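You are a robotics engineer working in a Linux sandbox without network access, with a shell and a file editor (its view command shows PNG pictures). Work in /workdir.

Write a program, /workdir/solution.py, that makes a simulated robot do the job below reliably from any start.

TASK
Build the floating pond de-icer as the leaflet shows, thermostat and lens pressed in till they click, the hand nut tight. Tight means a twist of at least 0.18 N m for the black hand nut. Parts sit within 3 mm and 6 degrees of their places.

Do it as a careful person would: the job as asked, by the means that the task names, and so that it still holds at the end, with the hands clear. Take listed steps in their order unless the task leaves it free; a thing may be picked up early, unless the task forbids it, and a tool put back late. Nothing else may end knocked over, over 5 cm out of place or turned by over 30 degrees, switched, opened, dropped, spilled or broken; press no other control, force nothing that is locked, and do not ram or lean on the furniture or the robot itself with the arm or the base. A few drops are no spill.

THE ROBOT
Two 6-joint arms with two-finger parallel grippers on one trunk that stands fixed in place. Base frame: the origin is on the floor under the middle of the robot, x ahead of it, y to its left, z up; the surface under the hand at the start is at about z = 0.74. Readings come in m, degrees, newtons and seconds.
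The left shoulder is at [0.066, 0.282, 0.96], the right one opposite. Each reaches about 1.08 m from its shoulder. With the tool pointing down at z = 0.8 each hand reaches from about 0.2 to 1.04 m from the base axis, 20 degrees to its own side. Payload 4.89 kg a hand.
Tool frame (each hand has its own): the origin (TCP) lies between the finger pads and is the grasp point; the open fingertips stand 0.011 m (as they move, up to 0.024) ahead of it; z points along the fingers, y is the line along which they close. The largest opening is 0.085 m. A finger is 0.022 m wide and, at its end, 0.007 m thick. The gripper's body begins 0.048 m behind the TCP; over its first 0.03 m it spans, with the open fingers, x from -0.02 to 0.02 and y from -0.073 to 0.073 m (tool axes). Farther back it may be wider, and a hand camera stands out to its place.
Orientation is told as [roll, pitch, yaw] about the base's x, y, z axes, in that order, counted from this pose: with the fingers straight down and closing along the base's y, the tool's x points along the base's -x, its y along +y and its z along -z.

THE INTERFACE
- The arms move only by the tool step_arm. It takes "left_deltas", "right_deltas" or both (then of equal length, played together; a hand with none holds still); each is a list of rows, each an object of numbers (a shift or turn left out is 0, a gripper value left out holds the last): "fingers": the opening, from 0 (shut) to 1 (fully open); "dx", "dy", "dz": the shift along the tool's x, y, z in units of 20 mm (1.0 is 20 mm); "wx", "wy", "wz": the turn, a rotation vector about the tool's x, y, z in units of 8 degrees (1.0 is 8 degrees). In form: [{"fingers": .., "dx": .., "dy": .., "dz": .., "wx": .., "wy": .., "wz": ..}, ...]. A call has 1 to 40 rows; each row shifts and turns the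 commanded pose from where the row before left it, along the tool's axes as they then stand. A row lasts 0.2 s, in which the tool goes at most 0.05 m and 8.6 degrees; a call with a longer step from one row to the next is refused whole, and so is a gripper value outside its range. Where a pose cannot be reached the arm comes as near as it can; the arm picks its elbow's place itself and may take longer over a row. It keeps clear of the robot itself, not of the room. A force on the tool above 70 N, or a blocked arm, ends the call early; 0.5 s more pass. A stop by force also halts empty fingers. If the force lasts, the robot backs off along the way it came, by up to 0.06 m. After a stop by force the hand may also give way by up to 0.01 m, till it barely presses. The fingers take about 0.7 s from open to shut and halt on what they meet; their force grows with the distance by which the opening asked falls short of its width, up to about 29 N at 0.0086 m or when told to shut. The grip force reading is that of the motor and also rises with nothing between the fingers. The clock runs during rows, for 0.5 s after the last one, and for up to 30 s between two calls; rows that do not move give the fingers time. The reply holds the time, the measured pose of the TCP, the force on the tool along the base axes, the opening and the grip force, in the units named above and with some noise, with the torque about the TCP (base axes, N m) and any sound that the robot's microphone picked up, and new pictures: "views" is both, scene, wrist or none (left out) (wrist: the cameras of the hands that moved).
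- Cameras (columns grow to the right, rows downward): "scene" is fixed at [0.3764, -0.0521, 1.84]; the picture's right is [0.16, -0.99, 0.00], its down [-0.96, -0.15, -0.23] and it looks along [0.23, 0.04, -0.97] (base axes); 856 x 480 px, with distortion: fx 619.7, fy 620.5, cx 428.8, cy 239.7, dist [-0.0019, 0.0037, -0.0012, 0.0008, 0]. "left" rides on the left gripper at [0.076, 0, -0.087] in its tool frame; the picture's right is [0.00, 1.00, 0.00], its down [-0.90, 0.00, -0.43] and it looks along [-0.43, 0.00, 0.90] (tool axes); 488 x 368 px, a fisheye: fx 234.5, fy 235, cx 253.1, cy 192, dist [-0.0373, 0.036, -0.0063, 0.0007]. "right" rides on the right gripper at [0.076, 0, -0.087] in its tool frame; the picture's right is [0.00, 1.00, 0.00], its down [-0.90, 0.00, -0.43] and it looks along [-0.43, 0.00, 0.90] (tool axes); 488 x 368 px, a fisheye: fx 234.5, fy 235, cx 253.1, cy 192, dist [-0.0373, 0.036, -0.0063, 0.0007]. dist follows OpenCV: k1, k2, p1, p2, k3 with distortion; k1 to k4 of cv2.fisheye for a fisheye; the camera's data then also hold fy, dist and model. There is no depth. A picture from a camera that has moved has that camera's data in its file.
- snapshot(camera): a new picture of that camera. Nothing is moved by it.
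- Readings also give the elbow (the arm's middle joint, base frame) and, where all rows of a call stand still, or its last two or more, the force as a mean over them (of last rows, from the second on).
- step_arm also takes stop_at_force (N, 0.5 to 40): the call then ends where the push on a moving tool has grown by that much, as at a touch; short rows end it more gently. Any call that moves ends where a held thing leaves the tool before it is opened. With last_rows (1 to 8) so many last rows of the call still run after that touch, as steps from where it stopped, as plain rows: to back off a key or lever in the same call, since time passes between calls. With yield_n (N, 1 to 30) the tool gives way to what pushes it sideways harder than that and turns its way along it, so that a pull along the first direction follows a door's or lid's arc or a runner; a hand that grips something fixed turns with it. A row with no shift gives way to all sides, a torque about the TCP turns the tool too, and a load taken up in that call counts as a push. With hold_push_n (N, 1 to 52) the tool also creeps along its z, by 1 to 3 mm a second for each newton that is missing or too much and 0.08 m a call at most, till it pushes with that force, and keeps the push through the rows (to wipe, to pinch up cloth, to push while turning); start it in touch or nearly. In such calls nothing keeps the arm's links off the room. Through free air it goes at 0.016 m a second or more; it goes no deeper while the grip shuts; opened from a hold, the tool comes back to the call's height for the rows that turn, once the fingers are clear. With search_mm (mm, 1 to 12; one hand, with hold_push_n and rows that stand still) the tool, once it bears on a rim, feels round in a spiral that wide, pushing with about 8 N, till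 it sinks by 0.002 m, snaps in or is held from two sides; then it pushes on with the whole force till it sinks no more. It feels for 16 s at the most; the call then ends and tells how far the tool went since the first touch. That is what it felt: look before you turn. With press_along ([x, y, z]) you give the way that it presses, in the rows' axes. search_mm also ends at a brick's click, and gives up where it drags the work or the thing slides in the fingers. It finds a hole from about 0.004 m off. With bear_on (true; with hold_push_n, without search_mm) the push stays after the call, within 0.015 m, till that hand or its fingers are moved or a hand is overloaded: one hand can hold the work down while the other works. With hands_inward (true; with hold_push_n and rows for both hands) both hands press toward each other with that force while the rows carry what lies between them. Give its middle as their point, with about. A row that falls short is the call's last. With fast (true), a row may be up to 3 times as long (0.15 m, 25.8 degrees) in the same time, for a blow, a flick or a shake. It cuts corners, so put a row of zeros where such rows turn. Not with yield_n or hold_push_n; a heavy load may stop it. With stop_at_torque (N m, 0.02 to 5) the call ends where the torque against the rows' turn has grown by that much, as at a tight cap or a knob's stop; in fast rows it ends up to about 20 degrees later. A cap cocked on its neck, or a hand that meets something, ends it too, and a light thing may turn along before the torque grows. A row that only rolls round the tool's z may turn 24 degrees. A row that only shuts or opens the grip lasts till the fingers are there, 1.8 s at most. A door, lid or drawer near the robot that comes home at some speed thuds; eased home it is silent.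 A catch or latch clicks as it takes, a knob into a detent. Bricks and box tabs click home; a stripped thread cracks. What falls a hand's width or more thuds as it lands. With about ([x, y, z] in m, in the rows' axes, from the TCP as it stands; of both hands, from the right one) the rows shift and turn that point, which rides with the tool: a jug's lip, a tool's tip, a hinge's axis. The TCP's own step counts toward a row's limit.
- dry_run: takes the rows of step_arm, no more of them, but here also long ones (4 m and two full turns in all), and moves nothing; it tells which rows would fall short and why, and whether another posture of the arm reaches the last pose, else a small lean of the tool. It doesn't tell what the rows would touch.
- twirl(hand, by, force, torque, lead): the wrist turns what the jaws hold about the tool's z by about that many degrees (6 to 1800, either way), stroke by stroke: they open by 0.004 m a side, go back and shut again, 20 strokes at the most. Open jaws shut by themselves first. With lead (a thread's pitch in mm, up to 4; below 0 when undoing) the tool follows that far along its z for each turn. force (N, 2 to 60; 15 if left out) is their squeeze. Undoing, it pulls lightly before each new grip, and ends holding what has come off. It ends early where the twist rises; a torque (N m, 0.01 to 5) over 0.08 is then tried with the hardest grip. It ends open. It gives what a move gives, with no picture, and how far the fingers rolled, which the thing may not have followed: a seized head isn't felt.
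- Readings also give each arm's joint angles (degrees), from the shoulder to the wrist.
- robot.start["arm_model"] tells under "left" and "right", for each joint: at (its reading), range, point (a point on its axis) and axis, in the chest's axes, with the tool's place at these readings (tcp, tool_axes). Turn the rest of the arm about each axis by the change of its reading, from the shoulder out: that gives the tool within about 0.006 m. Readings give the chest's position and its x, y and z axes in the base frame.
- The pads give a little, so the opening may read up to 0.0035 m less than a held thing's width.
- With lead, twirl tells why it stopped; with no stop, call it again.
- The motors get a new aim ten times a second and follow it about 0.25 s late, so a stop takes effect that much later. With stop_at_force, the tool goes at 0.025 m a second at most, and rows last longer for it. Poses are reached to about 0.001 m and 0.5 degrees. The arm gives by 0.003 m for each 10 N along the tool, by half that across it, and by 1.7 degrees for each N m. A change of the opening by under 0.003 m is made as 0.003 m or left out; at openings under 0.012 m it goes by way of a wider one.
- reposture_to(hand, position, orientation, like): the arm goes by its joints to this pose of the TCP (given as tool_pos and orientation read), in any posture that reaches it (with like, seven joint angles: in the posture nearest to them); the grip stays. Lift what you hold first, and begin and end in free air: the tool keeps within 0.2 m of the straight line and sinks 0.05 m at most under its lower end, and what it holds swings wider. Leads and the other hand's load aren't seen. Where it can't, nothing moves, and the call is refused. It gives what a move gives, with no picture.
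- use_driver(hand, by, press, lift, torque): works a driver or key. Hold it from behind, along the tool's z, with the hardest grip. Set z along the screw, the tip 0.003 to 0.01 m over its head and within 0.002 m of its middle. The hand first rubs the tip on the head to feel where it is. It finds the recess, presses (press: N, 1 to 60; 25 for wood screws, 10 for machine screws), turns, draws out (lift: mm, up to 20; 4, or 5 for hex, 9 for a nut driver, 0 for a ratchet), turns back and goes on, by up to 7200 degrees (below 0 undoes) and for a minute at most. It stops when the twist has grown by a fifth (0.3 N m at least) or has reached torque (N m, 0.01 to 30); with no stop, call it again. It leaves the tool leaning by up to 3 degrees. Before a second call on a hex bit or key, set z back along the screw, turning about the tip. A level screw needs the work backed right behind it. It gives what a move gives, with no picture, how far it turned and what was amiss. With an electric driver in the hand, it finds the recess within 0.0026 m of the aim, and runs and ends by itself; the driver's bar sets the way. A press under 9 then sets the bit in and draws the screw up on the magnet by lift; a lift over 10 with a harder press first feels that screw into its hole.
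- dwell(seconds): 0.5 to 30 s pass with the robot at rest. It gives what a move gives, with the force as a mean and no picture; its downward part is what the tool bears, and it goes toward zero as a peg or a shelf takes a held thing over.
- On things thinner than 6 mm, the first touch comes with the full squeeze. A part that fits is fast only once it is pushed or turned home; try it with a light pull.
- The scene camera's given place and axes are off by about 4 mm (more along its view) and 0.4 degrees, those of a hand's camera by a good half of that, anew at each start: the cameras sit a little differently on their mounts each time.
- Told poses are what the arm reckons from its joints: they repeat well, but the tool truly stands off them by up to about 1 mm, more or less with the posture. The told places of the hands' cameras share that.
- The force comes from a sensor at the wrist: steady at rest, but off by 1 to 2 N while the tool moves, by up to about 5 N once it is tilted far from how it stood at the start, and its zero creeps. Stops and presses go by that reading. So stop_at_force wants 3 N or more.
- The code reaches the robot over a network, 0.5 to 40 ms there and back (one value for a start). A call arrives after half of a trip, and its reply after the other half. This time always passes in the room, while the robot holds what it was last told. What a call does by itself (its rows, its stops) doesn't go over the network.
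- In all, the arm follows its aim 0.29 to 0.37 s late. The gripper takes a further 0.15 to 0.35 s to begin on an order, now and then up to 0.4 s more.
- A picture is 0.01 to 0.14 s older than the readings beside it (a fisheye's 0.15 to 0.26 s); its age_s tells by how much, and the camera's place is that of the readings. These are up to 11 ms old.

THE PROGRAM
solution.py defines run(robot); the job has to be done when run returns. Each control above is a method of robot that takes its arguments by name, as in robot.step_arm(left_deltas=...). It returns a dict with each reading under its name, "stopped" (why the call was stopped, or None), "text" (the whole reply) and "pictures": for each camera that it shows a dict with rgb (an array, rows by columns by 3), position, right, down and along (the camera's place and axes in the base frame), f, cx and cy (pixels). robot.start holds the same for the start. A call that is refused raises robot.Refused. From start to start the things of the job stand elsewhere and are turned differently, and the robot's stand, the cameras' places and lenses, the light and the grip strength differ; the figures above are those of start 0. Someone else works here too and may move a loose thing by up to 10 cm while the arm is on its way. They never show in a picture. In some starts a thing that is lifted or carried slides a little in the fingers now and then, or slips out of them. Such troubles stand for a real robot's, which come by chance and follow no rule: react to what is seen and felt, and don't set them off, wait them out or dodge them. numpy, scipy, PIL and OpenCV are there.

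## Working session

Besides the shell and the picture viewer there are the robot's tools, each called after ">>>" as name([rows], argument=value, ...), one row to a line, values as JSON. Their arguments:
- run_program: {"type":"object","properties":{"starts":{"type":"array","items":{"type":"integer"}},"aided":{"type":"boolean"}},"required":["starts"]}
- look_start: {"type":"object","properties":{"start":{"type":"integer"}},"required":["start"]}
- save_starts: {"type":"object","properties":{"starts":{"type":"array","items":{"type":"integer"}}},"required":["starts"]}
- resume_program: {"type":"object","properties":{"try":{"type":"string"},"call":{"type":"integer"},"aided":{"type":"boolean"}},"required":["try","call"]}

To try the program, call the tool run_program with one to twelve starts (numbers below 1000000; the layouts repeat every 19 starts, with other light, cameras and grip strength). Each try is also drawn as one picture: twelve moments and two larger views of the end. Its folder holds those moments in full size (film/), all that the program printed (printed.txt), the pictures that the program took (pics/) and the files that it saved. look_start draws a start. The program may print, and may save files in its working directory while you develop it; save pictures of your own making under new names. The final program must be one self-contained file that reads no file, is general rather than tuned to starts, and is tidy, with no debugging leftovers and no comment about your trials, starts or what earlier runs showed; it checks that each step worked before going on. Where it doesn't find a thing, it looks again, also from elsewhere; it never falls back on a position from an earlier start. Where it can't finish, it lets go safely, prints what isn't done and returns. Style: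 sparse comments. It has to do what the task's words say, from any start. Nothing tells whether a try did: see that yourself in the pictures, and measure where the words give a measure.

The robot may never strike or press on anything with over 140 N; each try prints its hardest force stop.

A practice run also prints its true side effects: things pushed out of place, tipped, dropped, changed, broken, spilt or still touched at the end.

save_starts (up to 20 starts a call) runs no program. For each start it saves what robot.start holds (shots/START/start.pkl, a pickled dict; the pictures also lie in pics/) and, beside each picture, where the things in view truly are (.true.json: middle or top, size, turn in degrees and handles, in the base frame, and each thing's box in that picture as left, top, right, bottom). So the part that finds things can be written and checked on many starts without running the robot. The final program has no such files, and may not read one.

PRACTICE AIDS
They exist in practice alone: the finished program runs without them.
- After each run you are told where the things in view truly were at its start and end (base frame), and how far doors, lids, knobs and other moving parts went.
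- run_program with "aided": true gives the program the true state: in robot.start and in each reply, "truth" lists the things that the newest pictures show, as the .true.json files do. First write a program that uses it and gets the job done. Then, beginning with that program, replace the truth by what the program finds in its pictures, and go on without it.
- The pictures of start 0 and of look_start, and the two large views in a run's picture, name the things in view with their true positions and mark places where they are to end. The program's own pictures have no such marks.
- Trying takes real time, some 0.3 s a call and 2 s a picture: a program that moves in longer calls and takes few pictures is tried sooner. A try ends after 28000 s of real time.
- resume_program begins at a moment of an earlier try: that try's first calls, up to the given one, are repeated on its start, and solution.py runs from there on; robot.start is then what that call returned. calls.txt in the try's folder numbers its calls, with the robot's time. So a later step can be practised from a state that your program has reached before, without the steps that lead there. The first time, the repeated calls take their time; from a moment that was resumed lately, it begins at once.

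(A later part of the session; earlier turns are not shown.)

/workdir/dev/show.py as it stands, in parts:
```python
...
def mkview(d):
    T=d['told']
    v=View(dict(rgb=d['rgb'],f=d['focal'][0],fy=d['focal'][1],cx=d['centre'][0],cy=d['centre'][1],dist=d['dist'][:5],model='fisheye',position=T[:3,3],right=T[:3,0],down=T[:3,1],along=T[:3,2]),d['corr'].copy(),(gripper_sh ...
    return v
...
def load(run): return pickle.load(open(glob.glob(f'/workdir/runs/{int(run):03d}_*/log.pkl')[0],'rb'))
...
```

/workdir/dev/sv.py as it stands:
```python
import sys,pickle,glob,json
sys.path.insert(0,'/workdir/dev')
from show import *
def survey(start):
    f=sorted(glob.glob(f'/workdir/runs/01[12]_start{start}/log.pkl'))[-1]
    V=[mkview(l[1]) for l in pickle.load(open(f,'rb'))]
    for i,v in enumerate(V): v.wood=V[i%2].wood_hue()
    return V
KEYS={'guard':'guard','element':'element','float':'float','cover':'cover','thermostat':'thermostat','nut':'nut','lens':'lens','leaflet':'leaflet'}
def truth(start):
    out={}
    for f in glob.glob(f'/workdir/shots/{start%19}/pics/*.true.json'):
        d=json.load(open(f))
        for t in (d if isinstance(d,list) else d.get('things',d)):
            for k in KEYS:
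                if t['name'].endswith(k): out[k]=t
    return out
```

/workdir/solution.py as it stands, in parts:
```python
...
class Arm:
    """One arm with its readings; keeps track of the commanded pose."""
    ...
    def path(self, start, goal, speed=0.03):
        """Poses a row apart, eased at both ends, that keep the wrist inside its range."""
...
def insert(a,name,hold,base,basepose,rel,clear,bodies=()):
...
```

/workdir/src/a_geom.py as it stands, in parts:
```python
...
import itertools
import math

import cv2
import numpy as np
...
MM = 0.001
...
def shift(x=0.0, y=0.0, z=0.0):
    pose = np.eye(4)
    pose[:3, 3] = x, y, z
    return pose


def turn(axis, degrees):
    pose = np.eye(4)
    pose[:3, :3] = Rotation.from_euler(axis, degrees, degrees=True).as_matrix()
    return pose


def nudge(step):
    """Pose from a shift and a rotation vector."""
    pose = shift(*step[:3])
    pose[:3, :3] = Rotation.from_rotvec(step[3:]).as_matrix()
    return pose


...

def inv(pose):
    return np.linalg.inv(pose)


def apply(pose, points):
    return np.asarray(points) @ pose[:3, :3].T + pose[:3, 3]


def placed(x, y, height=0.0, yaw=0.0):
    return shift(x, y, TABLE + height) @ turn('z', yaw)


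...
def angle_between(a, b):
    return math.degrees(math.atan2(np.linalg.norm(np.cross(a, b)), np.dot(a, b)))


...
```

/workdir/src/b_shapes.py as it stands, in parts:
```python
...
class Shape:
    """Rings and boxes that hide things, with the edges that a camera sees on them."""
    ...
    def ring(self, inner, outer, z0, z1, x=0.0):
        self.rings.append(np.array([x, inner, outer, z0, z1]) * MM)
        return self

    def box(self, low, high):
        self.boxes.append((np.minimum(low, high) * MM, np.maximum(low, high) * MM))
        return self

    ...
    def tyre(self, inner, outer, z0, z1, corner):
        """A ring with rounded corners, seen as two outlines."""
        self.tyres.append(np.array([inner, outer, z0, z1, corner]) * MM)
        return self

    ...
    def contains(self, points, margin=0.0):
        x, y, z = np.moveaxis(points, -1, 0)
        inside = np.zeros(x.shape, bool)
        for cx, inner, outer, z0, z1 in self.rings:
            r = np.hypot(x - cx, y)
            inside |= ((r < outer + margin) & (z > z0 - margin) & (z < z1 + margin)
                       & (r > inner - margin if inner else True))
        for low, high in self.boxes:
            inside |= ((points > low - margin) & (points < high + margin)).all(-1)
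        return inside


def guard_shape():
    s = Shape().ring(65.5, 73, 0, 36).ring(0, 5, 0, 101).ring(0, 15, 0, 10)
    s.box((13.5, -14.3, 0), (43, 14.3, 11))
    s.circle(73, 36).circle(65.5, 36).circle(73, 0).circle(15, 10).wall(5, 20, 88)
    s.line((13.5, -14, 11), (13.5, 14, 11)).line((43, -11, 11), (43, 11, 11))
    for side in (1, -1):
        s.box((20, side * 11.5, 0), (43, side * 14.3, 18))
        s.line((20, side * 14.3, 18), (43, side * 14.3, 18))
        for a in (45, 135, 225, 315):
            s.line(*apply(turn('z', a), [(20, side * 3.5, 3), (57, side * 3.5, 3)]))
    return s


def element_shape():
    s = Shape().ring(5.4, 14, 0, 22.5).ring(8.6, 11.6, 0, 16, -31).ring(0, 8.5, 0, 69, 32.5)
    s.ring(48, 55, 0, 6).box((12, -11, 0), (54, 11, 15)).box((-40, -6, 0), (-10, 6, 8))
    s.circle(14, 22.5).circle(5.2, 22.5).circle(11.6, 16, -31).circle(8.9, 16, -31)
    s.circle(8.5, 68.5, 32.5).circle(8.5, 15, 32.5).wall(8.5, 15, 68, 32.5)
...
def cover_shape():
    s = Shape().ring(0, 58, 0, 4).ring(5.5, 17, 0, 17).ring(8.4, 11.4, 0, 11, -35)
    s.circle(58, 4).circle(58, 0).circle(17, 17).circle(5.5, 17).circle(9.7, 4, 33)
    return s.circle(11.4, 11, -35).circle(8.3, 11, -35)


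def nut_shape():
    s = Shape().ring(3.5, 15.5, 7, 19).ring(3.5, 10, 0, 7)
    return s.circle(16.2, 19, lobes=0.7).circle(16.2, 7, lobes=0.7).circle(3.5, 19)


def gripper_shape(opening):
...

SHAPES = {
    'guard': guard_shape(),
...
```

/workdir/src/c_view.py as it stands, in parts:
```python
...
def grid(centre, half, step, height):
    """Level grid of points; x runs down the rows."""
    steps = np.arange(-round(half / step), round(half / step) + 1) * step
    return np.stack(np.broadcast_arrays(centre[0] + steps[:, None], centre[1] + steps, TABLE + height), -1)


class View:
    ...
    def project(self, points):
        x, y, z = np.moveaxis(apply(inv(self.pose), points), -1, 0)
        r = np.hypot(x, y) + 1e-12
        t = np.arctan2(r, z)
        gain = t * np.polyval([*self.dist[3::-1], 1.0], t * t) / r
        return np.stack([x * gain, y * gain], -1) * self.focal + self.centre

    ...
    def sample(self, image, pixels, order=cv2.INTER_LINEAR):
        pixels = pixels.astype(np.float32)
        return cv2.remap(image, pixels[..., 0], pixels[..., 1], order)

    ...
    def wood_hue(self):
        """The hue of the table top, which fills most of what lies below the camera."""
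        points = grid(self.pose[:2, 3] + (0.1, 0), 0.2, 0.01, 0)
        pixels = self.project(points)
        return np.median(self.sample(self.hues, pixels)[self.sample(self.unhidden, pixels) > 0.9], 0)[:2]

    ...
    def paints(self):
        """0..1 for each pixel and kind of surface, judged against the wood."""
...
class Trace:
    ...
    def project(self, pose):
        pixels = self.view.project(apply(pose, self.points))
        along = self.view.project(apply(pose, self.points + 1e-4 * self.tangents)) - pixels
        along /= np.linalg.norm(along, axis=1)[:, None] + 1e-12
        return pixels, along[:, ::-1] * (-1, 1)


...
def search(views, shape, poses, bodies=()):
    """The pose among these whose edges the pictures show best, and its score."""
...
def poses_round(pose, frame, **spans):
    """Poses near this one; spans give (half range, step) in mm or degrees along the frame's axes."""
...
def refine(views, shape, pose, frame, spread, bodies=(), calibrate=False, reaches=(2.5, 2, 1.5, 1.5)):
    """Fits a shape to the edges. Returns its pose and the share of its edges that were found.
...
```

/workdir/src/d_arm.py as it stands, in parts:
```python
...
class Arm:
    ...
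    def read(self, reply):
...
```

View /workdir/pics/a.png

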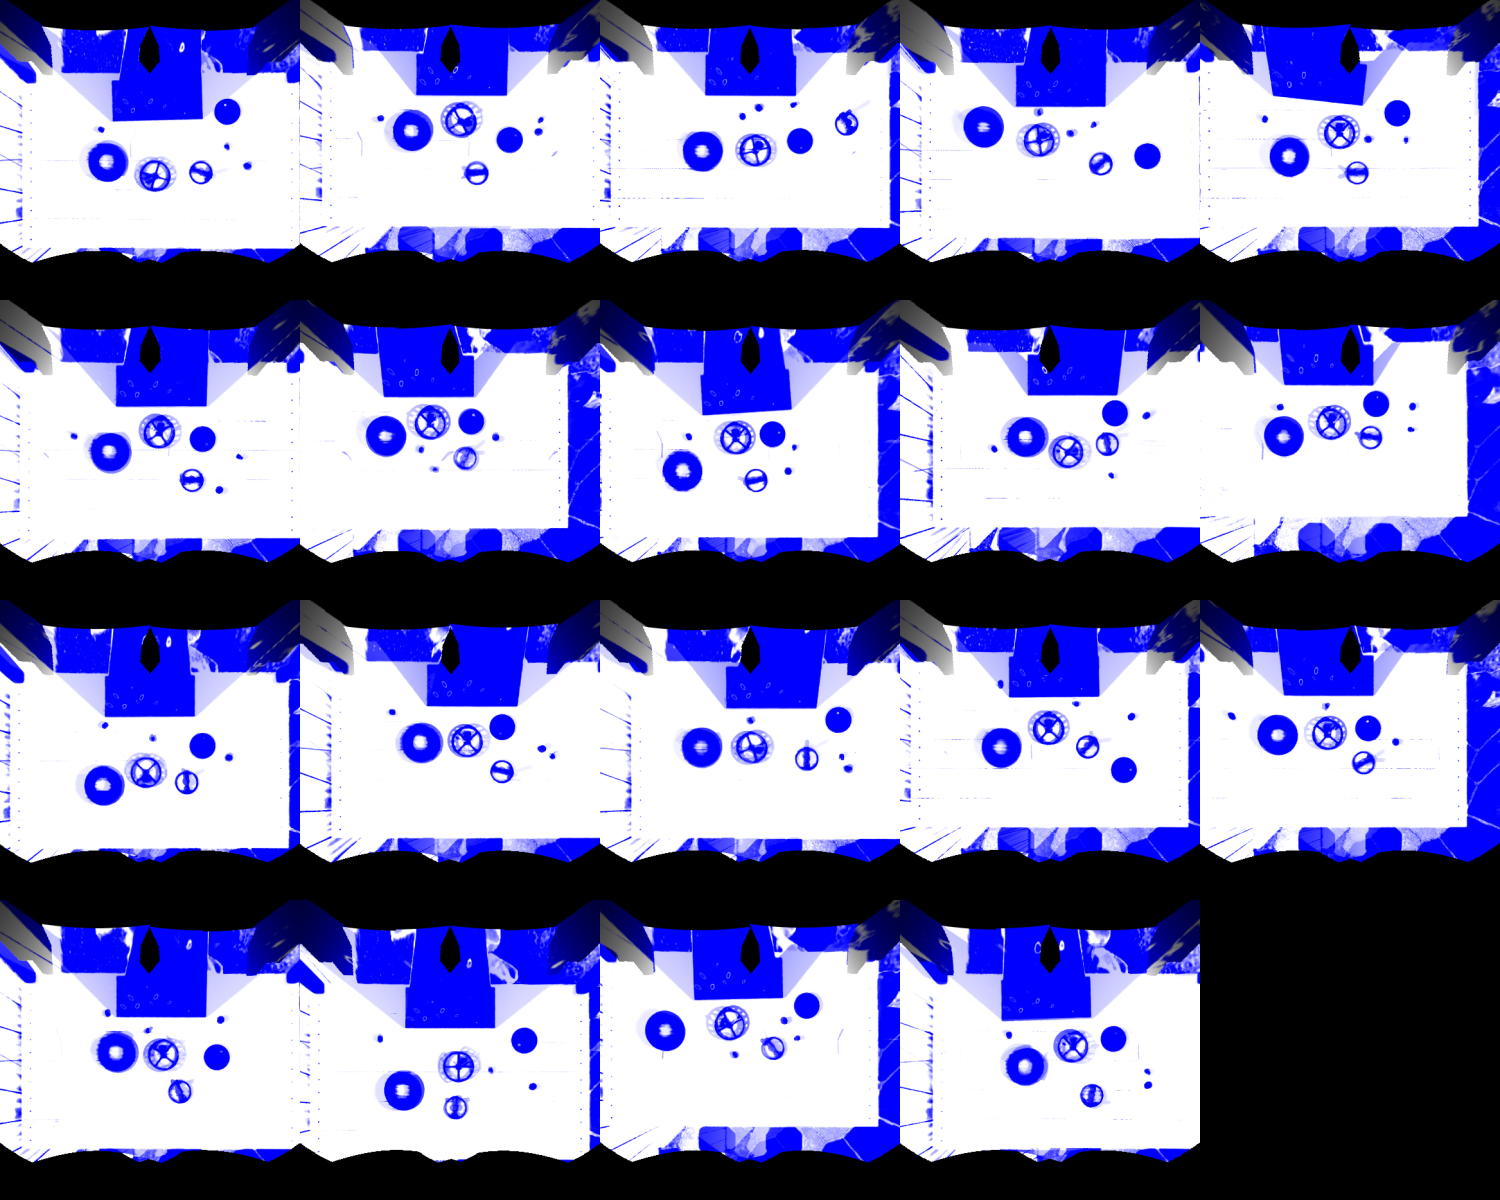

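```bash
cd /workdir; grep -n -A22 "^def run" runs/005_start10/solution.py | cut -c1-200; grep -n "stand(" runs/007_start10/solution.py | cut -c1-200; grep -n -A25 "^def run" runs/006_start10/solution.py | cut -c1-220; grep -E "press|search|lowered|snap" runs/005_start10/printed.txt runs/007_start10/printed.txt | cut -c1-230; python - <<'EOF'
import sys; sys.path.insert(0,'/workdir/dev')
from show import *
class R: start=pickle.load(open('/workdir/shots/10/start.pkl','rb'))
a=Arm(R,'right'); print(a.shoulder,a.offset,a.length,a.link,a.hand)
EOF
```

```text
638:def run(robot):
639-    R=Arm(robot,'right'); L=Arm(robot,'left')
640-    hold=pick(robot,R,'guard',lambda p:tool_at(p[:3,3]+(0,0,.088),heading(p[:3,0])+180+45),.045)
641-    g=placed(.59,0.01)@inv(hold); R.move(up(g,.015)); lower(R,g,4); R.grip(.045); R.move(up(R.aim,.05))
642-    guard=calibrate(R,placed(.59,0.01))
643-    hold=pick(robot,R,'element',lambda p:tool_at(apply(p,[.0325,0,.0675]),heading(p[:3,0])),.045)
644-    hold,guard,goal=insert(R,'element',hold,'guard',guard,shift(z=.010),.097)
645-    lower(R,goal); note('in',R.look(),[('element',R.pose@hold)]); R.grip(.035); R.move(up(R.aim,.04))
646-    el=study(R,'element',guard@shift(z=.010),[(SHAPES['guard'],guard)])
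647-    p=stand(robot,R,'thermostat',(.45,-.2),-90)
648-    hold=pick(robot,R,'thermostat',lambda p:tool_at(p[:3,3]+(0,0,.013+.0245),0),.04,p,.03)
649-    hold,el,goal=insert(R,'thermostat',placed(0,0,-TABLE,0)@hold,'element',el,shift(-.031,0,.008)@turn('z',heading((R.pose@hold)[:3,0])),.025,[(SHAPES['guard'],guard)])
650-    press(R,'thermostat',goal,hold)
651-    travel(R,tool_at((.45,-.35,.95),0))
597:def stand(robot,a,name,spot,yaw):
662:    p=stand(robot,L,'lens',(.42,.33),90)
650:def run(robot):
651-    print(robot.start.keys())
652-    now=robot.start; robot.start=START
653-    R=Arm(robot,'right'); L=Arm(robot,'left'); R.read(now); R.forget_aim()
654-    R.correction[:]=np.array([1.95,0.86,-6.81,-0.28,0.14,0.04])/np.array([1000]*3+[57.3]*3)
655-    guard=calibrate(L,placed(.589,0.01,0,3))
656-    hold=pick(robot,L,'float',lambda p:tool_at(p[:3,3]+(0,.065,.027),0),.072,hover=.06)
657-    fl=L.pose@hold
658-    rel=inv(guard)@placed(*guard[:2,3],.036,heading(fl[:3,0]))
659-    hold,guard,goal=insert(L,'float',hold,'guard',guard,rel,.075)
660-    lower(L,goal,5); note('in',L.look(),[('float',L.pose@hold)]); L.grip(.062); L.move(up(L.aim,.06))
661-    fl=study(L,'float',guard@shift(z=.036))
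662-    travel(L,tool_at((.45,.35,.95),0))
663-    travel(R,tool_at((.60,.01,.88),0),opening=.085)
664-    el=study(R,'element',guard@shift(z=.010),[(SHAPES['float'],fl)])
665-    fl=study(R,'float',fl)
666-    p=true_pose(robot,'cover')
667-    hold=pick(robot,R,'cover',lambda p:tool_at(apply(p,[0,0,.0295]),heading(p[:3,0])),.054,hover=.03)
668-    goal=el@shift(z=.064)@inv(hold)
669-    travel(R,up(goal,.034)); hold2=in_hand(R,'cover',hold); note('insert',R.look(),[('cover',R.pose@hold),('float',fl)])
670-    lower(R,goal); note('in',R.look(),[('cover',R.pose@hold)]); R.grip(.05); R.move(up(R.aim,.04))
671-    cv=study(R,'cover',el@shift(z=.064))
672-    hold=pick(robot,R,'nut',lambda p:tool_at(apply(p,[0,0,.0295]),wrap(heading(p[:3,0])+22.5,45)),.054,hover=.03)
673-    rel=inv(cv)@placed(*cv[:2,3],.091,heading((R.pose@hold)[:3,0]))
674-    hold,cv,goal=insert(R,'nut',hold,'cover',cv,rel,.018)
675-    lower(R,goal); note('in',R.look(),[('nut',R.pose@hold)])
runs/005_start10/printed.txt:lowered True gap 1.6 25.1 (591.5,13.3,92.1) yaw -133.8 tilt 3.7 F [ 0.9   0.14 -1.41] T [-0.03  0.14 -0.01] w 0.0099 37.4 []
runs/005_start10/printed.txt:lowered True gap 0.9 78.3 (623.4,13.0,77.2) yaw 2.1 tilt 0.9 F [ 0.38 -0.04  1.03] T [0.03 0.04 0.  ] w 0.0179 37.8 []
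runs/005_start10/printed.txt:lowered True gap -0.1 106.8 (449.0,-200.4,26.4) yaw 89.1 tilt 0.3 F [0.54 0.23 0.33] T [-0.06  0.09  0.01] w 0.016 37.5 []
runs/005_start10/printed.txt:lowered True gap 1.0 133.2 (449.2,-182.7,28.8) yaw -89.5 tilt 35.0 F [ 1.73 -1.01  0.23] T [ 0.12  0.19 -0.17] w 0.0157 37.5 []
runs/005_start10/printed.txt:lowered True gap -0.8 165.7 (560.1,9.6,55.6) yaw 2.2 tilt 4.8 F [1.31 0.41 1.5 ] T [-0.01  0.12  0.  ] w 0.0157 37.6 []
runs/005_start10/printed.txt:search gap -2.9 183.0 (557.7,8.2,53.5) yaw 1.9 tilt 4.7 F [ 0.93 -0.33  8.1 ] T [-0.07  0.01  0.  ] w 0.0157 37.9 ['the right tool went since the first touch: [-0.002, -0.0017, -0.0012]']
runs/005_start10/printed.txt:press 4 gap -0.4 195.1 (558.9,10.4,66.6) yaw 1.9 tilt 0.3 F [ 0.83 -0.26  1.49] T [0.04 0.12 0.  ] w 0.0 28.3 []
runs/005_start10/printed.txt:press 10 gap -1.6 198.4 (559.2,10.3,65.4) yaw 1.9 tilt 0.2 F [1.76 0.43 2.17] T [-0.1   0.11  0.01] w 0.0 27.5 []
runs/005_start10/printed.txt:press 20 gap -1.6 202.1 (559.3,10.2,65.4) yaw 1.9 tilt 0.3 F [0.99 0.73 1.5 ] T [0.04 0.1  0.  ] w 0.0 30.9 []
runs/005_start10/printed.txt:press 30 gap -2.0 206.9 (559.2,10.3,65.0) yaw 1.9 tilt 0.3 F [0.66 0.29 3.17] T [-0.05  0.05  0.01] w 0.0 27.9 []
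runs/005_start10/printed.txt:press 40 gap -2.1 212.4 (558.8,9.9,64.9) yaw 1.9 tilt 0.4 F [0.8  0.68 3.1 ] T [0.04 0.06 0.  ] w 0.0 27.9 []
runs/007_start10/printed.txt:lowered True gap 1.3 598.6 (419.8,329.1,27.8) yaw -88.6 tilt 0.1 F [-0.1   0.48  0.64] T [-0.07  0.02  0.03] w 0.016 37.4 []
runs/007_start10/printed.txt:lowered True gap 0.0 625.3 (419.3,312.8,27.1) yaw 89.9 tilt 35.0 F [ 0.74  1.36 -0.09] T [-0.13  0.07  0.1 ] w 0.016 37.1 []
runs/007_start10/printed.txt:   >> 666.9 ['heard: snap'] ['stopped', 'text', 'clock', 'heard', 'stopped in row 14 (left hand)', 'truth', 'pictures']
runs/007_start10/printed.txt:press 4 gap 0.7 691.1 (552.8,-4.1,119.7) yaw 15.6 tilt 0.3 F [-0.05  0.19  0.51] T [-0.05  0.01  0.02] w 0.0 30.7 []
runs/007_start10/printed.txt:press 10 gap 0.7 694.0 (552.8,-4.1,119.7) yaw 15.6 tilt 0.3 F [-0.05  0.26  0.95] T [-0.05  0.    0.02] w 0.0 30.3 []
runs/007_start10/printed.txt:press 20 gap 0.7 697.8 (552.8,-4.2,119.7) yaw 15.6 tilt 0.2 F [-0.51  0.6   1.18] T [-0.07 -0.02  0.02] w 0.0 30.3 []
runs/007_start10/printed.txt:press 30 gap 0.7 702.5 (552.8,-4.2,119.7) yaw 15.6 tilt 0.3 F [-0.55  1.02  2.46] T [-0.11 -0.01  0.02] w 0.0 30.6 []
runs/007_start10/printed.txt:press 40 gap 0.7 708.2 (553.0,-4.3,119.7) yaw 15.6 tilt 0.3 F [ 1.63 -0.14  2.29] T [-0.08  0.05  0.01] w 0.0 30.5 []
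[ 0.0598 -0.42    0.96  ] 0.13399381000000002 0.8170012731563119 0.10001163000000002 0.24203721000000003
```

```bash
cd /workdir; sed -n '660,690p' runs/007_start10/solution.py | cut -c1-220; grep -A32 "in hand lens" runs/007_start10/printed.txt | tail -42 | cut -c1-200; cat runs/006_start10/printed.txt | cut -c1-180 | head -50
```

```text
    cv=study(R,'cover',placed(.588,.005,.069,2))
    travel(R,tool_at((.45,-.35,.95),0))
    p=stand(robot,L,'lens',(.42,.33),90)
    hold=pick(robot,L,'lens',lambda p:tool_at(p[:3,3]+(0,0,.011+.0245),0),.04,p,.03)
    hold=inv(L.pose)@shift(*(L.pose@hold)[:3,3])
    goal=cv@shift(-.035,0,.004)@inv(hold)
    travel(L,up(goal,.02)); v=L.look(); cv,m=refine([v],SHAPES['cover'],cv,shift(*cv[:3,3]),[3,3,0,0,0,3],[(SHAPES['lens'],L.pose@hold)],reaches=(5,4,3,2,1.5)); note('insert',v,[('cover',cv),('lens',L.pose@hold)])
    goal=cv@shift(-.035,0,.004)@inv(hold); L.move(up(goal,.02))
    for f in (4,8,12,16,20,25,30):
        L.feel(up(goal,-.01),f,.001); L.rest(); st(L,'push %d gap %.1f'%(f,(L.pose[2,3]-goal[2,3])*1000))
    note('in',L.look(),[('lens',L.pose@hold)])
    L.grip(.028); L.move(up(L.aim,.03),speed=.01); L.grip(0)
    top=apply(goal@hold,[0,0,.022]); T=tool_at(top+(0,0,.024),split(L.aim)[1]); L.move(up(T,.012))
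    for f in (4,10,20,30,40):
        L.feel(up(T,-.02),f,.001); L.rest(); st(L,'press %d gap %.1f'%(f,(L.pose[2,3]-T[2,3])*1000))
    L.move(up(L.aim,.04),opening=.04); note('done',L.look(),[('lens',goal@hold)])
    travel(L,tool_at((.45,.35,.95),0))
in hand lens [-0.7 -1.6  0.   0.   3.9  1.5] 0.53 0.56
lowered True gap 1.3 598.6 (419.8,329.1,27.8) yaw -88.6 tilt 0.1 F [-0.1   0.48  0.64] T [-0.07  0.02  0.03] w 0.016 37.4 []
study lens (418.1,318.2,8.0) yaw 94.3 tilt 90.0 guess (418.3,317.5,8.0) yaw 90.1 tilt 90.0 0.62 0.46
study lens (418.2,319.8,8.0) yaw 91.8 tilt 90.0 guess (418.1,318.2,8.0) yaw 94.3 tilt 90.0 0.58 0.6
False
study lens (418.4,320.8,8.0) yaw -90.3 tilt 90.0 guess (418.2,319.8,8.0) yaw 91.8 tilt 90.0 0.57 0.57
shut slant 615.3 (417.5,347.9,24.4) yaw 91.4 tilt 55.1 F [-1.37 -1.99  1.46] T [ 0.24 -0.05  0.21] w 0.016 37.3 []
in hand lens [-2.7 -1.1 -0.   0.2  6.3 -0.8] 0.56 0.51
(421.3,329.5,21.2) yaw 90.0 tilt 6.2
lowered True gap 0.0 625.3 (419.3,312.8,27.1) yaw 89.9 tilt 35.0 F [ 0.74  1.36 -0.09] T [-0.13  0.07  0.1 ] w 0.016 37.1 []
study lens (419.8,330.8,-0.0) yaw 6.0 tilt 0.0 guess (420.0,330.0,0.0) yaw 0.0 tilt 0.0 0.63 0.36
study lens (420.0,328.0,-0.0) yaw 9.1 tilt 0.0 guess (419.8,330.8,-0.0) yaw 6.0 tilt 0.0 0.78 0.65
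touch False
study lens (420.3,328.5,-0.0) yaw 12.0 tilt 0.0 guess (420.0,328.0,-0.0) yaw 9.1 tilt 0.0 0.64 0.54
shut 643.1 (420.0,327.8,34.6) yaw 0.2 tilt 0.1 F [0.65 0.58 0.93] T [-0.09  0.13  0.03] w 0.016 37.9 []
lifted 644.7 (420.4,328.7,55.3) yaw 0.2 tilt 0.1 F [-0.25  0.75 -0.1 ] T [-0.1  -0.03  0.  ] w 0.016 37.8 []
in hand lens [ 0.9 -1.4  0.1  0.5 -5.2  0.3] 0.56 0.73
push 4 gap 7.6 657.7 (551.1,-3.6,115.2) yaw 15.6 tilt 0.2 F [0.6  0.67 0.55] T [-0.07  0.05  0.02] w 0.016 38.0 []
push 8 gap 7.1 660.5 (551.5,-3.3,114.7) yaw 15.6 tilt 0.2 F [0.66 0.82 0.52] T [-0.1   0.02  0.02] w 0.016 37.3 []
push 12 gap 6.9 663.6 (551.7,-3.8,114.5) yaw 15.6 tilt 0.4 F [0.7  1.72 1.05] T [-0.08 -0.04  0.02] w 0.016 37.5 []
   >> 666.9 ['heard: snap'] ['stopped', 'text', 'clock', 'heard', 'stopped in row 14 (left hand)', 'truth', 'pictures']
push 16 gap 1.0 668.0 (551.6,-3.3,108.6) yaw 15.6 tilt 0.3 F [0.68 1.41 0.54] T [-0.16  0.    0.04] w 0.016 37.9 []
push 20 gap 1.0 671.9 (551.6,-3.3,108.6) yaw 15.6 tilt 0.3 F [0.56 1.14 0.46] T [-0.16  0.01  0.04] w 0.016 38.0 []
push 25 gap 1.0 676.2 (551.6,-3.3,108.6) yaw 15.6 tilt 0.3 F [0.59 1.17 0.51] T [-0.16  0.02  0.04] w 0.016 37.6 []
push 30 gap 1.0 680.4 (551.6,-3.3,108.6) yaw 15.6 tilt 0.3 F [-4.73  4.82 24.87] T [-0.02  0.25  0.03] w 0.016 38.5 []
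press 4 gap 0.7 691.1 (552.8,-4.1,119.7) yaw 15.6 tilt 0.3 F [-0.05  0.19  0.51] T [-0.05  0.01  0.02] w 0.0 30.7 []
press 10 gap 0.7 694.0 (552.8,-4.1,119.7) yaw 15.6 tilt 0.3 F [-0.05  0.26  0.95] T [-0.05  0.    0.02] w 0.0 30.3 []
press 20 gap 0.7 697.8 (552.8,-4.2,119.7) yaw 15.6 tilt 0.2 F [-0.51  0.6   1.18] T [-0.07 -0.02  0.02] w 0.0 30.3 []
press 30 gap 0.7 702.5 (552.8,-4.2,119.7) yaw 15.6 tilt 0.3 F [-0.55  1.02  2.46] T [-0.11 -0.01  0.02] w 0.0 30.6 []
press 40 gap 0.7 708.2 (553.0,-4.3,119.7) yaw 15.6 tilt 0.3 F [ 1.63 -0.14  2.29] T [-0.08  0.05  0.01] w 0.0 30.5 []
dict_keys(['stopped', 'text', 'clock', 'left_tool_pos', 'left_orientation', 'left_force', 'left_mean force', 'left_wrist_torque', 'left_grip_width', 'left_grasp_force', 'left_joint
calib [ 3.25  0.72 -1.97 -0.31  0.39  0.07] (588.7,9.2,-0.0) yaw 2.8 tilt 0.0 0.5123867547488089 0.587948604342047
study float (529.4,212.2,-0.0) yaw 6.9 tilt 0.0 guess (529.0,214.0,0.0) yaw 7.0 tilt 0.0 0.47 0.53
touch False
study float (529.6,212.3,0.0) yaw 10.0 tilt 0.0 guess (529.4,212.2,-0.0) yaw 6.9 tilt 0.0 0.44 0.38
shut 252.0 (529.6,276.8,26.9) yaw -0.1 tilt 0.1 F [-0.03  0.55  0.17] T [ 0.02 -0.05  0.  ] w 0.0448 37.3 []
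lifted 253.7 (529.6,277.1,46.7) yaw -0.1 tilt 0.1 F [ 0.06  0.09 -1.34] T [ 0.09  0.02 -0.01] w 0.0448 36.9 []
in hand float [-0.1 -0.8 -0.4  1.1  4.5  0.2] 0.48 0.48
in hand float [ 0.8  0.9  0.   0.3 -3.5 -0.4] 0.75 0.55
base (588.3,9.0,-0.0) yaw 2.8 tilt 0.0 0.32967032967032966
in hand float [-0.1 -0.1  0.  -0.1 -0.7 -0.1] 0.72 0.59
base (588.3,9.3,-0.0) yaw 2.8 tilt 0.0 0.6125
lowered False gap -2.7 269.0 (589.9,73.3,59.9) yaw -0.4 tilt 0.9 F [0.25 0.99 0.63] T [-0.19  0.09  0.02] w 0.0448 37.3 []
study float (589.2,3.5,36.0) yaw 2.6 tilt 0.0 guess (588.3,9.3,36.0) yaw 2.8 tilt 0.0 0.49 0.47
study element (589.4,6.1,10.0) yaw 2.0 tilt 0.0 guess (588.3,9.3,10.0) yaw 2.8 tilt 0.0 0.52 0.7
study float (588.3,6.4,36.0) yaw 5.5 tilt 0.0 guess (589.2,3.5,36.0) yaw 2.6 tilt 0.0 0.52 0.4
study cover (717.0,-245.5,0.0) yaw -7.0 tilt 0.0 guess (717.0,-246.0,0.0) yaw -7.0 tilt 0.0 0.76 0.83
touch False
study cover (716.9,-245.5,0.0) yaw -7.0 tilt 0.0 guess (717.0,-245.5,0.0) yaw -7.0 tilt 0.0 0.75 0.71
shut 295.8 (717.0,-245.5,29.3) yaw -7.1 tilt 0.1 F [0.48 0.08 0.41] T [-0.02  0.04  0.  ] w 0.0339 37.6 []
lifted 297.5 (716.7,-245.6,49.0) yaw -7.1 tilt 0.1 F [ 0.59  0.2  -0.74] T [-0.07  0.09  0.01] w 0.0339 38.2 []
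in hand cover [ 0.2  0.7 -0.8 -0.1 -0.3  0. ] 0.72 0.78
in hand cover [ 0.3 -0.5 -0.2  0.   0.2 -0.1] 0.71 0.77
lowered False gap -3.0 307.7 (589.7,5.3,99.5) yaw 1.7 tilt 0.4 F [ 0.61 -0.19 -0.14] T [0.03 0.09 0.  ] w 0.0339 38.2 []
study cover (588.6,6.1,74.0) yaw 2.6 tilt 0.0 guess (589.4,6.1,74.0) yaw 2.0 tilt 0.0 0.63 0.51
study nut (660.6,-366.1,-0.0) yaw 6.0 tilt 0.0 guess (661.0,-367.0,0.0) yaw -16.0 tilt 0.0 0.7 0.67
touch False
study nut (660.6,-366.3,-0.0) yaw 5.9 tilt 0.0 guess (660.6,-366.1,-0.0) yaw 6.0 tilt 0.0 0.61 0.71
shut 325.9 (660.5,-366.8,29.5) yaw -16.4 tilt 0.3 F [0.49 0.06 0.45] T [-0.04  0.11  0.03] w 0.0339 36.7 []
lifted 327.5 (660.1,-366.7,48.9) yaw -16.4 tilt 0.3 F [ 0.67 -0.17 -0.16] T [0.04 0.05 0.  ] w 0.0339 37.7 []
in hand nut [-0.9 -0.3  0.6  0.2 -0.3  0.2] 0.64 0.71
in hand nut [-0.   0.4  0.2 -0.1  6.4  0.2] 0.51 0.66
base (588.5,5.7,74.0) yaw 1.4 tilt 0.0 0.5291828793774319
in hand nut [ 0.1 -0.2 -0.1  0.2 -6.8 -0.1] 0.53 0.69
base (587.9,5.4,74.0) yaw 0.6 tilt 0.0 0.5019011406844106
lowered True gap 2.0 340.0 (587.1,5.1,123.2) yaw -18.4 tilt 1.0 F [0.78 0.31 0.46] T [-0.04  0.09  0.  ] w 0.0339 37.7 []
```

```bash
cd /workdir; python - <<'EOF'
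s=open('src/a_geom.py').read()
s=s.replace('''def inv(pose):''','''def raised(pose, height):
    return shift(z=height) @ pose


def inv(pose):''')
s=s.replace("import math\n","import math\nfrom typing import NamedTuple\n")
open('src/a_geom.py','w').write(s)

s=open('src/b_shapes.py').read()
s=s.replace('''            inside |= ((points > low - margin) & (points < high + margin)).all(-1)
        return inside
''','''            inside |= ((points > low - margin) & (points < high + margin)).all(-1)
        for inner, outer, z0, z1, corner in self.tyres:
            r = np.hypot(x, y)
            inside |= np.hypot(r - np.clip(r, inner + corner, outer - corner),
                               z - np.clip(z, z0 + corner, z1 - corner)) < corner + margin
        return inside

    def cloud(self):
        """Points over the surface of the rings and boxes."""
        def steps(low, high):
            return np.linspace(low, high, 2 + int((high - low) / 0.011))

        points = []
        for low, high in self.boxes:
            block = np.array(list(itertools.product(*map(steps, low, high))))
            points += list(block[((block == low) | (block == high)).any(1)])
        for x, inner, outer, z0, z1 in self.rings:
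            points += [(x + r * math.cos(s / r), r * math.sin(s / r), z) for z in (z0, z1)
                       for r in steps(inner + 1e-4, outer) for s in steps(0, 2 * np.pi * r)]
        return np.array(points)
''')
a=s.index('SHAPES = {')
s=s[:a]+'''@functools.lru_cache
def hand_cloud(opening_mm):
    """Gripper, camera and wrist."""
    hand = gripper_shape(opening_mm * MM).box((20, -25, -125), (108, 25, -78))
    return hand.box((-48, -48, -300), (48, 48, -125)).cloud()


class Plug:
    """A small round part with a coloured body; the profiles list (radius, z) about its middle."""

    def __init__(self, paint, body, metal=()):
        self.paint = paint
        self.length = 2 * body[-1][1] * MM
        angles = np.linspace(0, 2 * np.pi, 32, endpoint=False)
        self.sections = [np.array([(r * math.cos(a), r * math.sin(a), z) for r, z in profile for a in angles]) * MM
                         for profile in (body, metal) if profile]


PLUGS = {
    'thermostat': Plug('red', [(8, -2.5), (8, 11.5), (7, 12.5)], [(8, -12.5), (8, -2.5)]),
    'lens': Plug('amber', [(8, -11), (8, 8), (6.5, 11)]),
}

SHAPES = {
    'guard': guard_shape(),
    'element': element_shape(),
    'thermostat': Shape().ring(0, 8, -12.5, 12.5),
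    'float': Shape().tyre(42, 88, 0, 38, 15),
    'cover': cover_shape(),
    'nut': nut_shape(),
    'lens': Shape().ring(0, 8, -11, 11),
}

# the room that a thing takes, however it is turned
BULKS = {
    'float': Shape().ring(0, 88, 0, 38),
    'guard': Shape().ring(0, 73, 0, 36).ring(0, 6, 0, 101),
    'cover': Shape().ring(0, 58, 0, 4).ring(0, 46, 0, 17),
    'element': Shape().ring(0, 55, 0, 22).ring(0, 42, 0, 70),
    'nut': Shape().ring(0, 17, 0, 19),
    'thermostat': Shape().ring(0, 15, -15, 15),
    'lens': Shape().ring(0, 14, -14, 14),
}
LEAFLET, LEAFLET_LEAN = Shape().box((0, -212, 0), (200, 212, 308)), 29


def radius_of(name):
    return BULKS[name].rings[0][2]


'''
open('src/b_shapes.py','w').write(s)
EOF
mv src/c_z_find.py src/d_find.py; mv src/d_arm.py src/e_arm.py
cat > src/d_find.py <<'EOF'
# ---------------------------------------------------------------- finding things by colour

def band(inner, outer):
    return lambda x, y: (np.hypot(x, y) >= inner) & (np.hypot(x, y) <= outer)


def strip(near, far, inner, outer):
    return lambda x, y: (x >= near) & (x <= far) & (np.abs(y) >= inner) & (np.abs(y) <= outer)


# paint, height and region (mm), and the share of the region that should have this paint
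PATTERNS = {
    'leaflet': [('light', 5, strip(3, 12, 0, 205), 0.8), ('wood', 0, strip(-14, -5, 0, 205), 0.7),
                ('light', 5, strip(3, 12, 185, 205), 0.8), ('wood', 0, strip(-4, 12, 220, 240), 0.7),
                ('grey', 70, strip(20, 70, 0, 190), 0.6)],
    'float': [('dark', 32, band(52, 78), 0.85), ('wood', 10, band(0, 25), 0.5), ('wood', 20, band(98, 106), 0.6)],
    'guard': [('dark', 32, band(65, 73), 0.7), ('orange', 10, band(15, 42), 0.08), ('wood', 32, band(82, 90), 0.5)],
    'cover': [('teal', 5, band(0, 55), 0.7), ('wood', 5, band(64, 70), 0.6)],
    'element': [('grey', 5, band(48, 55), 0.65), ('grey', 20, band(0, 13), 0.7), ('wood', 5, band(61, 68), 0.7),
                ('light', 5, band(48, 55), 0.3), ('wood', 5, band(20, 42), 0.35)],
    'nut': [('dark', 15, band(0, 13), 0.75), ('wood', 10, band(25, 31), 0.7)],
    'thermostat': [('red', 10, band(0, 6), 0.5), ('wood', 10, band(22, 28), 0.6)],
    'lens': [('amber', 10, band(0, 7), 0.6), ('wood', 10, band(20, 26), 0.6)],
}
FOUND = 0.7

# paint, its sign and places (mm) that tell how a part is turned
MARKS = {
    'guard': ('orange', 1, [(x, y, 11) for x in (22, 30, 38) for y in (-9, 0, 9)]),
    'element': ('dark', 1, [(32.5, 0, z) for z in range(20, 70, 6)]),
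    'cover': ('teal', -1, [(x, y, 3) for x in (29, 33, 37) for y in (-4, 0, 4)]),
}


class Chart:
    """The table from above, merged from some views."""

    CELL = 3 * MM

    def __init__(self, views, centre, half):
        self.views = views
        self.points = grid(centre, half, self.CELL, 0)
        self.sights = {}

    def layer(self, paint, height):
        """The paint at that height, times how well each cell is seen; and the latter."""
        if height not in self.sights:
            points = raised(np.eye(4), height * MM)[:3, 3] + self.points
            self.sights[height] = []
            for view in self.views:
                sight = view.pose[:3, 3] - points
                pixels = view.project(points).astype(np.float32)
                weight = view.sample(view.unhidden, pixels) * (sight[..., 2] / (sight ** 2).sum(2)) ** 2
                self.sights[height].append((view, pixels, weight.astype(np.float32)))
        total = sum(weight for _, _, weight in self.sights[height])
        merged = sum(view.sample(view.paints[paint], pixels) * weight for view, pixels, weight in self.sights[height])
        return merged / np.maximum(total, 0.3), np.minimum(total / 0.3, 1)

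    def distance(self, pose):
        return np.linalg.norm(self.points[..., :2] - pose[:2, 3], axis=2)

    def find(self, name, allowed=True, yaws=(0,)):
        """The likeliest pose of a thing among the allowed cells, or None."""
        best, best_score = None, FOUND
        reach = 0.25 if name == 'leaflet' else 0.11
        layers = [self.layer(paint, height) for paint, height, _, _ in PATTERNS[name]]
        for yaw in yaws:
            x, y, _ = np.moveaxis(apply(turn('z', -yaw), grid((0, 0), reach, self.CELL, 0)) / MM, -1, 0)
            score = allowed
            for images, (_, _, region, share) in zip(layers, PATTERNS[name]):
                kernel = np.float32(region(x, y) / region(x, y).sum())
                have, shown = (cv2.filter2D(image, -1, kernel, borderType=cv2.BORDER_CONSTANT) for image in images)
                ratio = have / np.maximum(shown, 0.5) / share
                score = score * np.minimum(ratio, 0.85 + 0.15 * ratio)
            cell = np.unravel_index(score.argmax(), score.shape)
            if score[cell] > best_score:
                best, best_score = placed(*self.points[cell][:2], 0, yaw), score[cell]
        return best

    def table_corner(self, leaflet):
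        """The x of the table's near edge and the y of its right edge."""
        wood, seen = self.layer('wood', 0)
        xs, ys = self.points[:, 0, 0], self.points[0, :, 1]
        rows, columns = xs < leaflet[0, 3] - 0.03, np.abs(ys) < 0.4
        near = xs[np.cumsum(wood[rows][:, columns].mean(1) - 0.8).argmin()]
        rows &= xs > near
        return near, ys[np.cumsum(wood[rows][:, ys < 0].mean(0) - 0.7).argmin()]


def fit_level(view, name, pose, bodies=(), span=4, twist=0):
    """Fits a level part that lies within span (mm) and twist (degrees) of this pose."""
    frame = shift(*pose[:3, 3])
    step = 1 if span < 5 else 2
    near = poses_round(pose, frame, x=(span, step), y=(span, step), rz=(twist, 2.5))
    pose, _ = search([view], SHAPES[name], near, bodies)
    return refine([view], SHAPES[name], pose, frame, [3, 3, 0, 0, 0, 4 * bool(twist)], bodies)


def fit_turned(view, name, pose, bodies=()):
    """Fits a level part that may be turned any way."""
    if name not in MARKS:
        return fit_level(view, name, pose, bodies, 8, 22.5 if name == 'nut' else 0)
    paint, sign, marks = MARKS[name]
    frame, rated = shift(*pose[:3, 3]), []
    for yaw in range(0, 360, 15):
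        near = poses_round(frame @ turn('z', yaw), frame, x=(8, 2), y=(8, 2), rz=(5, 5))
        pose, score = search([view], SHAPES[name], near, bodies)
        pixels = view.project(apply(pose, np.array([marks]) * MM))
        rated.append((score + 0.2 * sign * view.sample(view.paints[paint], pixels).mean(), pose))
    return fit_level(view, name, max(rated, key=lambda entry: entry[0])[1], bodies, 2, 5)


def lying(pose):
    return abs(pose[2, 2]) < 0.5


def plug_on_table(name, x, y, yaw, pitch):
    """Pitch 0 stands upright, 90 lies with its top towards the yaw, 180 stands on its top."""
    return placed(x, y, 8 * MM if pitch == 90 else PLUGS[name].length / 2, yaw) @ turn('y', pitch)


class Outline:
    """Rates poses of a plug by how its outline covers its colour in a view."""

    CELLS, SIDE = 260, 0.052

    def __init__(self, view, name, pose, with_metal=False):
        self.view, self.plug = view, PLUGS[name]
        self.step = view.focal[0] * self.SIDE / self.CELLS / np.linalg.norm(view.pose[:3, 3] - pose[:3, 3])
        self.corner = view.project(pose[:3, 3]) - self.step * self.CELLS / 2
        pixels = self.corner + self.step * np.indices((self.CELLS, self.CELLS)).transpose(2, 1, 0)
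        area = view.sample(view.unhidden, pixels) * np.float32(self.SIDE / self.CELLS / MM) ** 2
        colour = view.sample(view.paints[self.plug.paint], pixels)
        self.gains = [(2 * colour - 1) * area, (view.sample(view.paints['grey'], pixels) - 0.3) * area * with_metal]
        self.full = max(float(np.maximum(self.gains[0], 0).sum()), 100.0)

    def rate(self, pose, scale=1.0):
        """Covered area less stray area, in square mm."""
        sections = list(enumerate(self.plug.sections))
        if apply(inv(pose), self.view.pose[:3, 3])[2] > 0:
            sections.reverse()
        labels = np.full((self.CELLS, self.CELLS), 255, np.uint8)
        for label, points in sections:
            cells = (self.view.project(apply(pose, points * scale)) - self.corner) / self.step
            cv2.fillConvexPoly(labels, cv2.convexHull(np.int32(np.round(cells * 16))), label, shift=4)
        return sum(float(self.gains[label][labels == label].sum()) for label, _ in sections)

    def climb(self, pose, frame, steps, rounds=4):
        """Improves the pose by halving steps (mm, degrees) along the frame's axes; returns it and its rating."""
        moves = np.diag(np.r_[np.multiply(steps[:3], MM), np.radians(steps[3:]), 0.03])
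        local = inv(frame) @ pose
        state, best = np.r_[np.zeros(6), 1.0], self.rate(pose)
        for halving in range(rounds):
            for move in list(moves[moves.any(1)] / 2 ** halving) * 2:
                for sign in (1, -1):
                    while abs((trial := state + sign * move)[6] - 1) < 0.1:
                        rating = self.rate(frame @ nudge(trial[:6]) @ local, trial[6])
                        if rating <= best:
                            break
                        state, best = trial, rating
        return frame @ nudge(state[:6]) @ local, best


def fit_plug(view, name, pose):
    """Tells how a plug rests on the table. Returns its pose, the fit's quality and its lead over the reverse."""
    outline = Outline(view, name, pose, with_metal=True)

    def settle(start, step, rounds):
        twist = 2 * step if lying(start) else 0
        return outline.climb(start, shift(*start[:3, 3]), [step, step, 0, 0, 0, twist], rounds)

    ways = [(yaw, 90) for yaw in range(0, 360, 30)] + [(0, 0), (0, 180)]
    pose, _ = max((settle(plug_on_table(name, *pose[:2, 3], *way), 3, 2) for way in ways), key=lambda fit: fit[1])
    fits = sorted((settle(pose @ turn('y', flip), 1, 4) for flip in (0, 180)), key=lambda fit: -fit[1])
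    return fits[0][0], fits[0][1] / outline.full, fits[0][1] - fits[1][1]


EOF
cat > dev/t_plug.py <<'EOF'
import sys,time; sys.path.insert(0,'/workdir/dev')
from sv import *
for run,name,idx in ((5,'thermostat',(16,17,19,20,21,24,25,26)),(7,'lens',(1,2,4,5,6,9,10,11))):
    L=load(run)
    for i in idx:
        v=mkview(L[i][1]); v.wood=v.wood_hue(); p=L[i][2][0][1]@shift(z=PLUGS[name].length/2); t=time.process_time()
        q,m,lead=fit_plug(v,name,shift(.004,-.003,0)@p)
        print(name,i,np.round((q[:3,3]-p[:3,3])*1000,1),round(angle_between(q[:3,2],p[:3,2]),1),round(m,2),round(lead,1),round(time.process_time()-t,2),v.wood)
EOF
python dev/t_plug.py
```

```text
thermostat 16 [0.2 0.  0. ] 4.5 1.22 183.1 0.14 [0.1875538 0.2146213]
thermostat 17 [-0.9 -0.3  0. ] 1.8 1.21 179.6 0.15 [0.18867628 0.21802458]
thermostat 19 [-0.4  0.3  0. ] 8.6 1.13 178.5 0.15 [0.1865871  0.20482618]
thermostat 20 [-0.5 -0.3  0. ] 0.3 1.19 110.6 0.16 [0.18401478 0.20304367]
thermostat 21 [-0.1  0.5  0. ] 1.7 1.27 67.4 0.17 [0.1846513  0.20360109]
thermostat 24 [ -0.7 -24.   -4.5] 90.0 0.89 37.6 0.18 [0.19369757 0.20660025]
thermostat 25 [ 0.9 -0.1  0. ] 0.0 0.93 229.4 0.14 [0.18832588 0.20382369]
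thermostat 26 [1.2 0.1 0. ] 0.0 0.93 188.8 0.15 [0.18953839 0.20307091]
lens 1 [-2.   2.5  3. ] 90.0 0.96 5.0 0.09 [0.09738234 0.16431656]
lens 2 [-3.1  2.6  3. ] 90.0 0.94 0.5 0.1 [0.10151929 0.16744754]
lens 4 [0.1 3.  3. ] 90.0 0.95 4.1 0.09 [0.10111532 0.16350126]
lens 5 [0.1 2.9 3. ] 90.0 0.94 1.3 0.09 [0.09591906 0.15720344]
lens 6 [ 0.2 -1.2  0. ] 179.1 0.96 0.2 0.09 [0.09497547 0.1559847 ]
lens 9 [ 0.4 -1.6  0. ] 0.0 0.98 3.7 0.08 [0.10152926 0.16060072]
lens 10 [0.2 0.2 0. ] 0.0 0.99 0.4 0.09 [0.10553529 0.16292128]
lens 11 [ 0.  -0.2  0. ] 0.0 0.98 1.8 0.08 [0.10525069 0.16163191]
```

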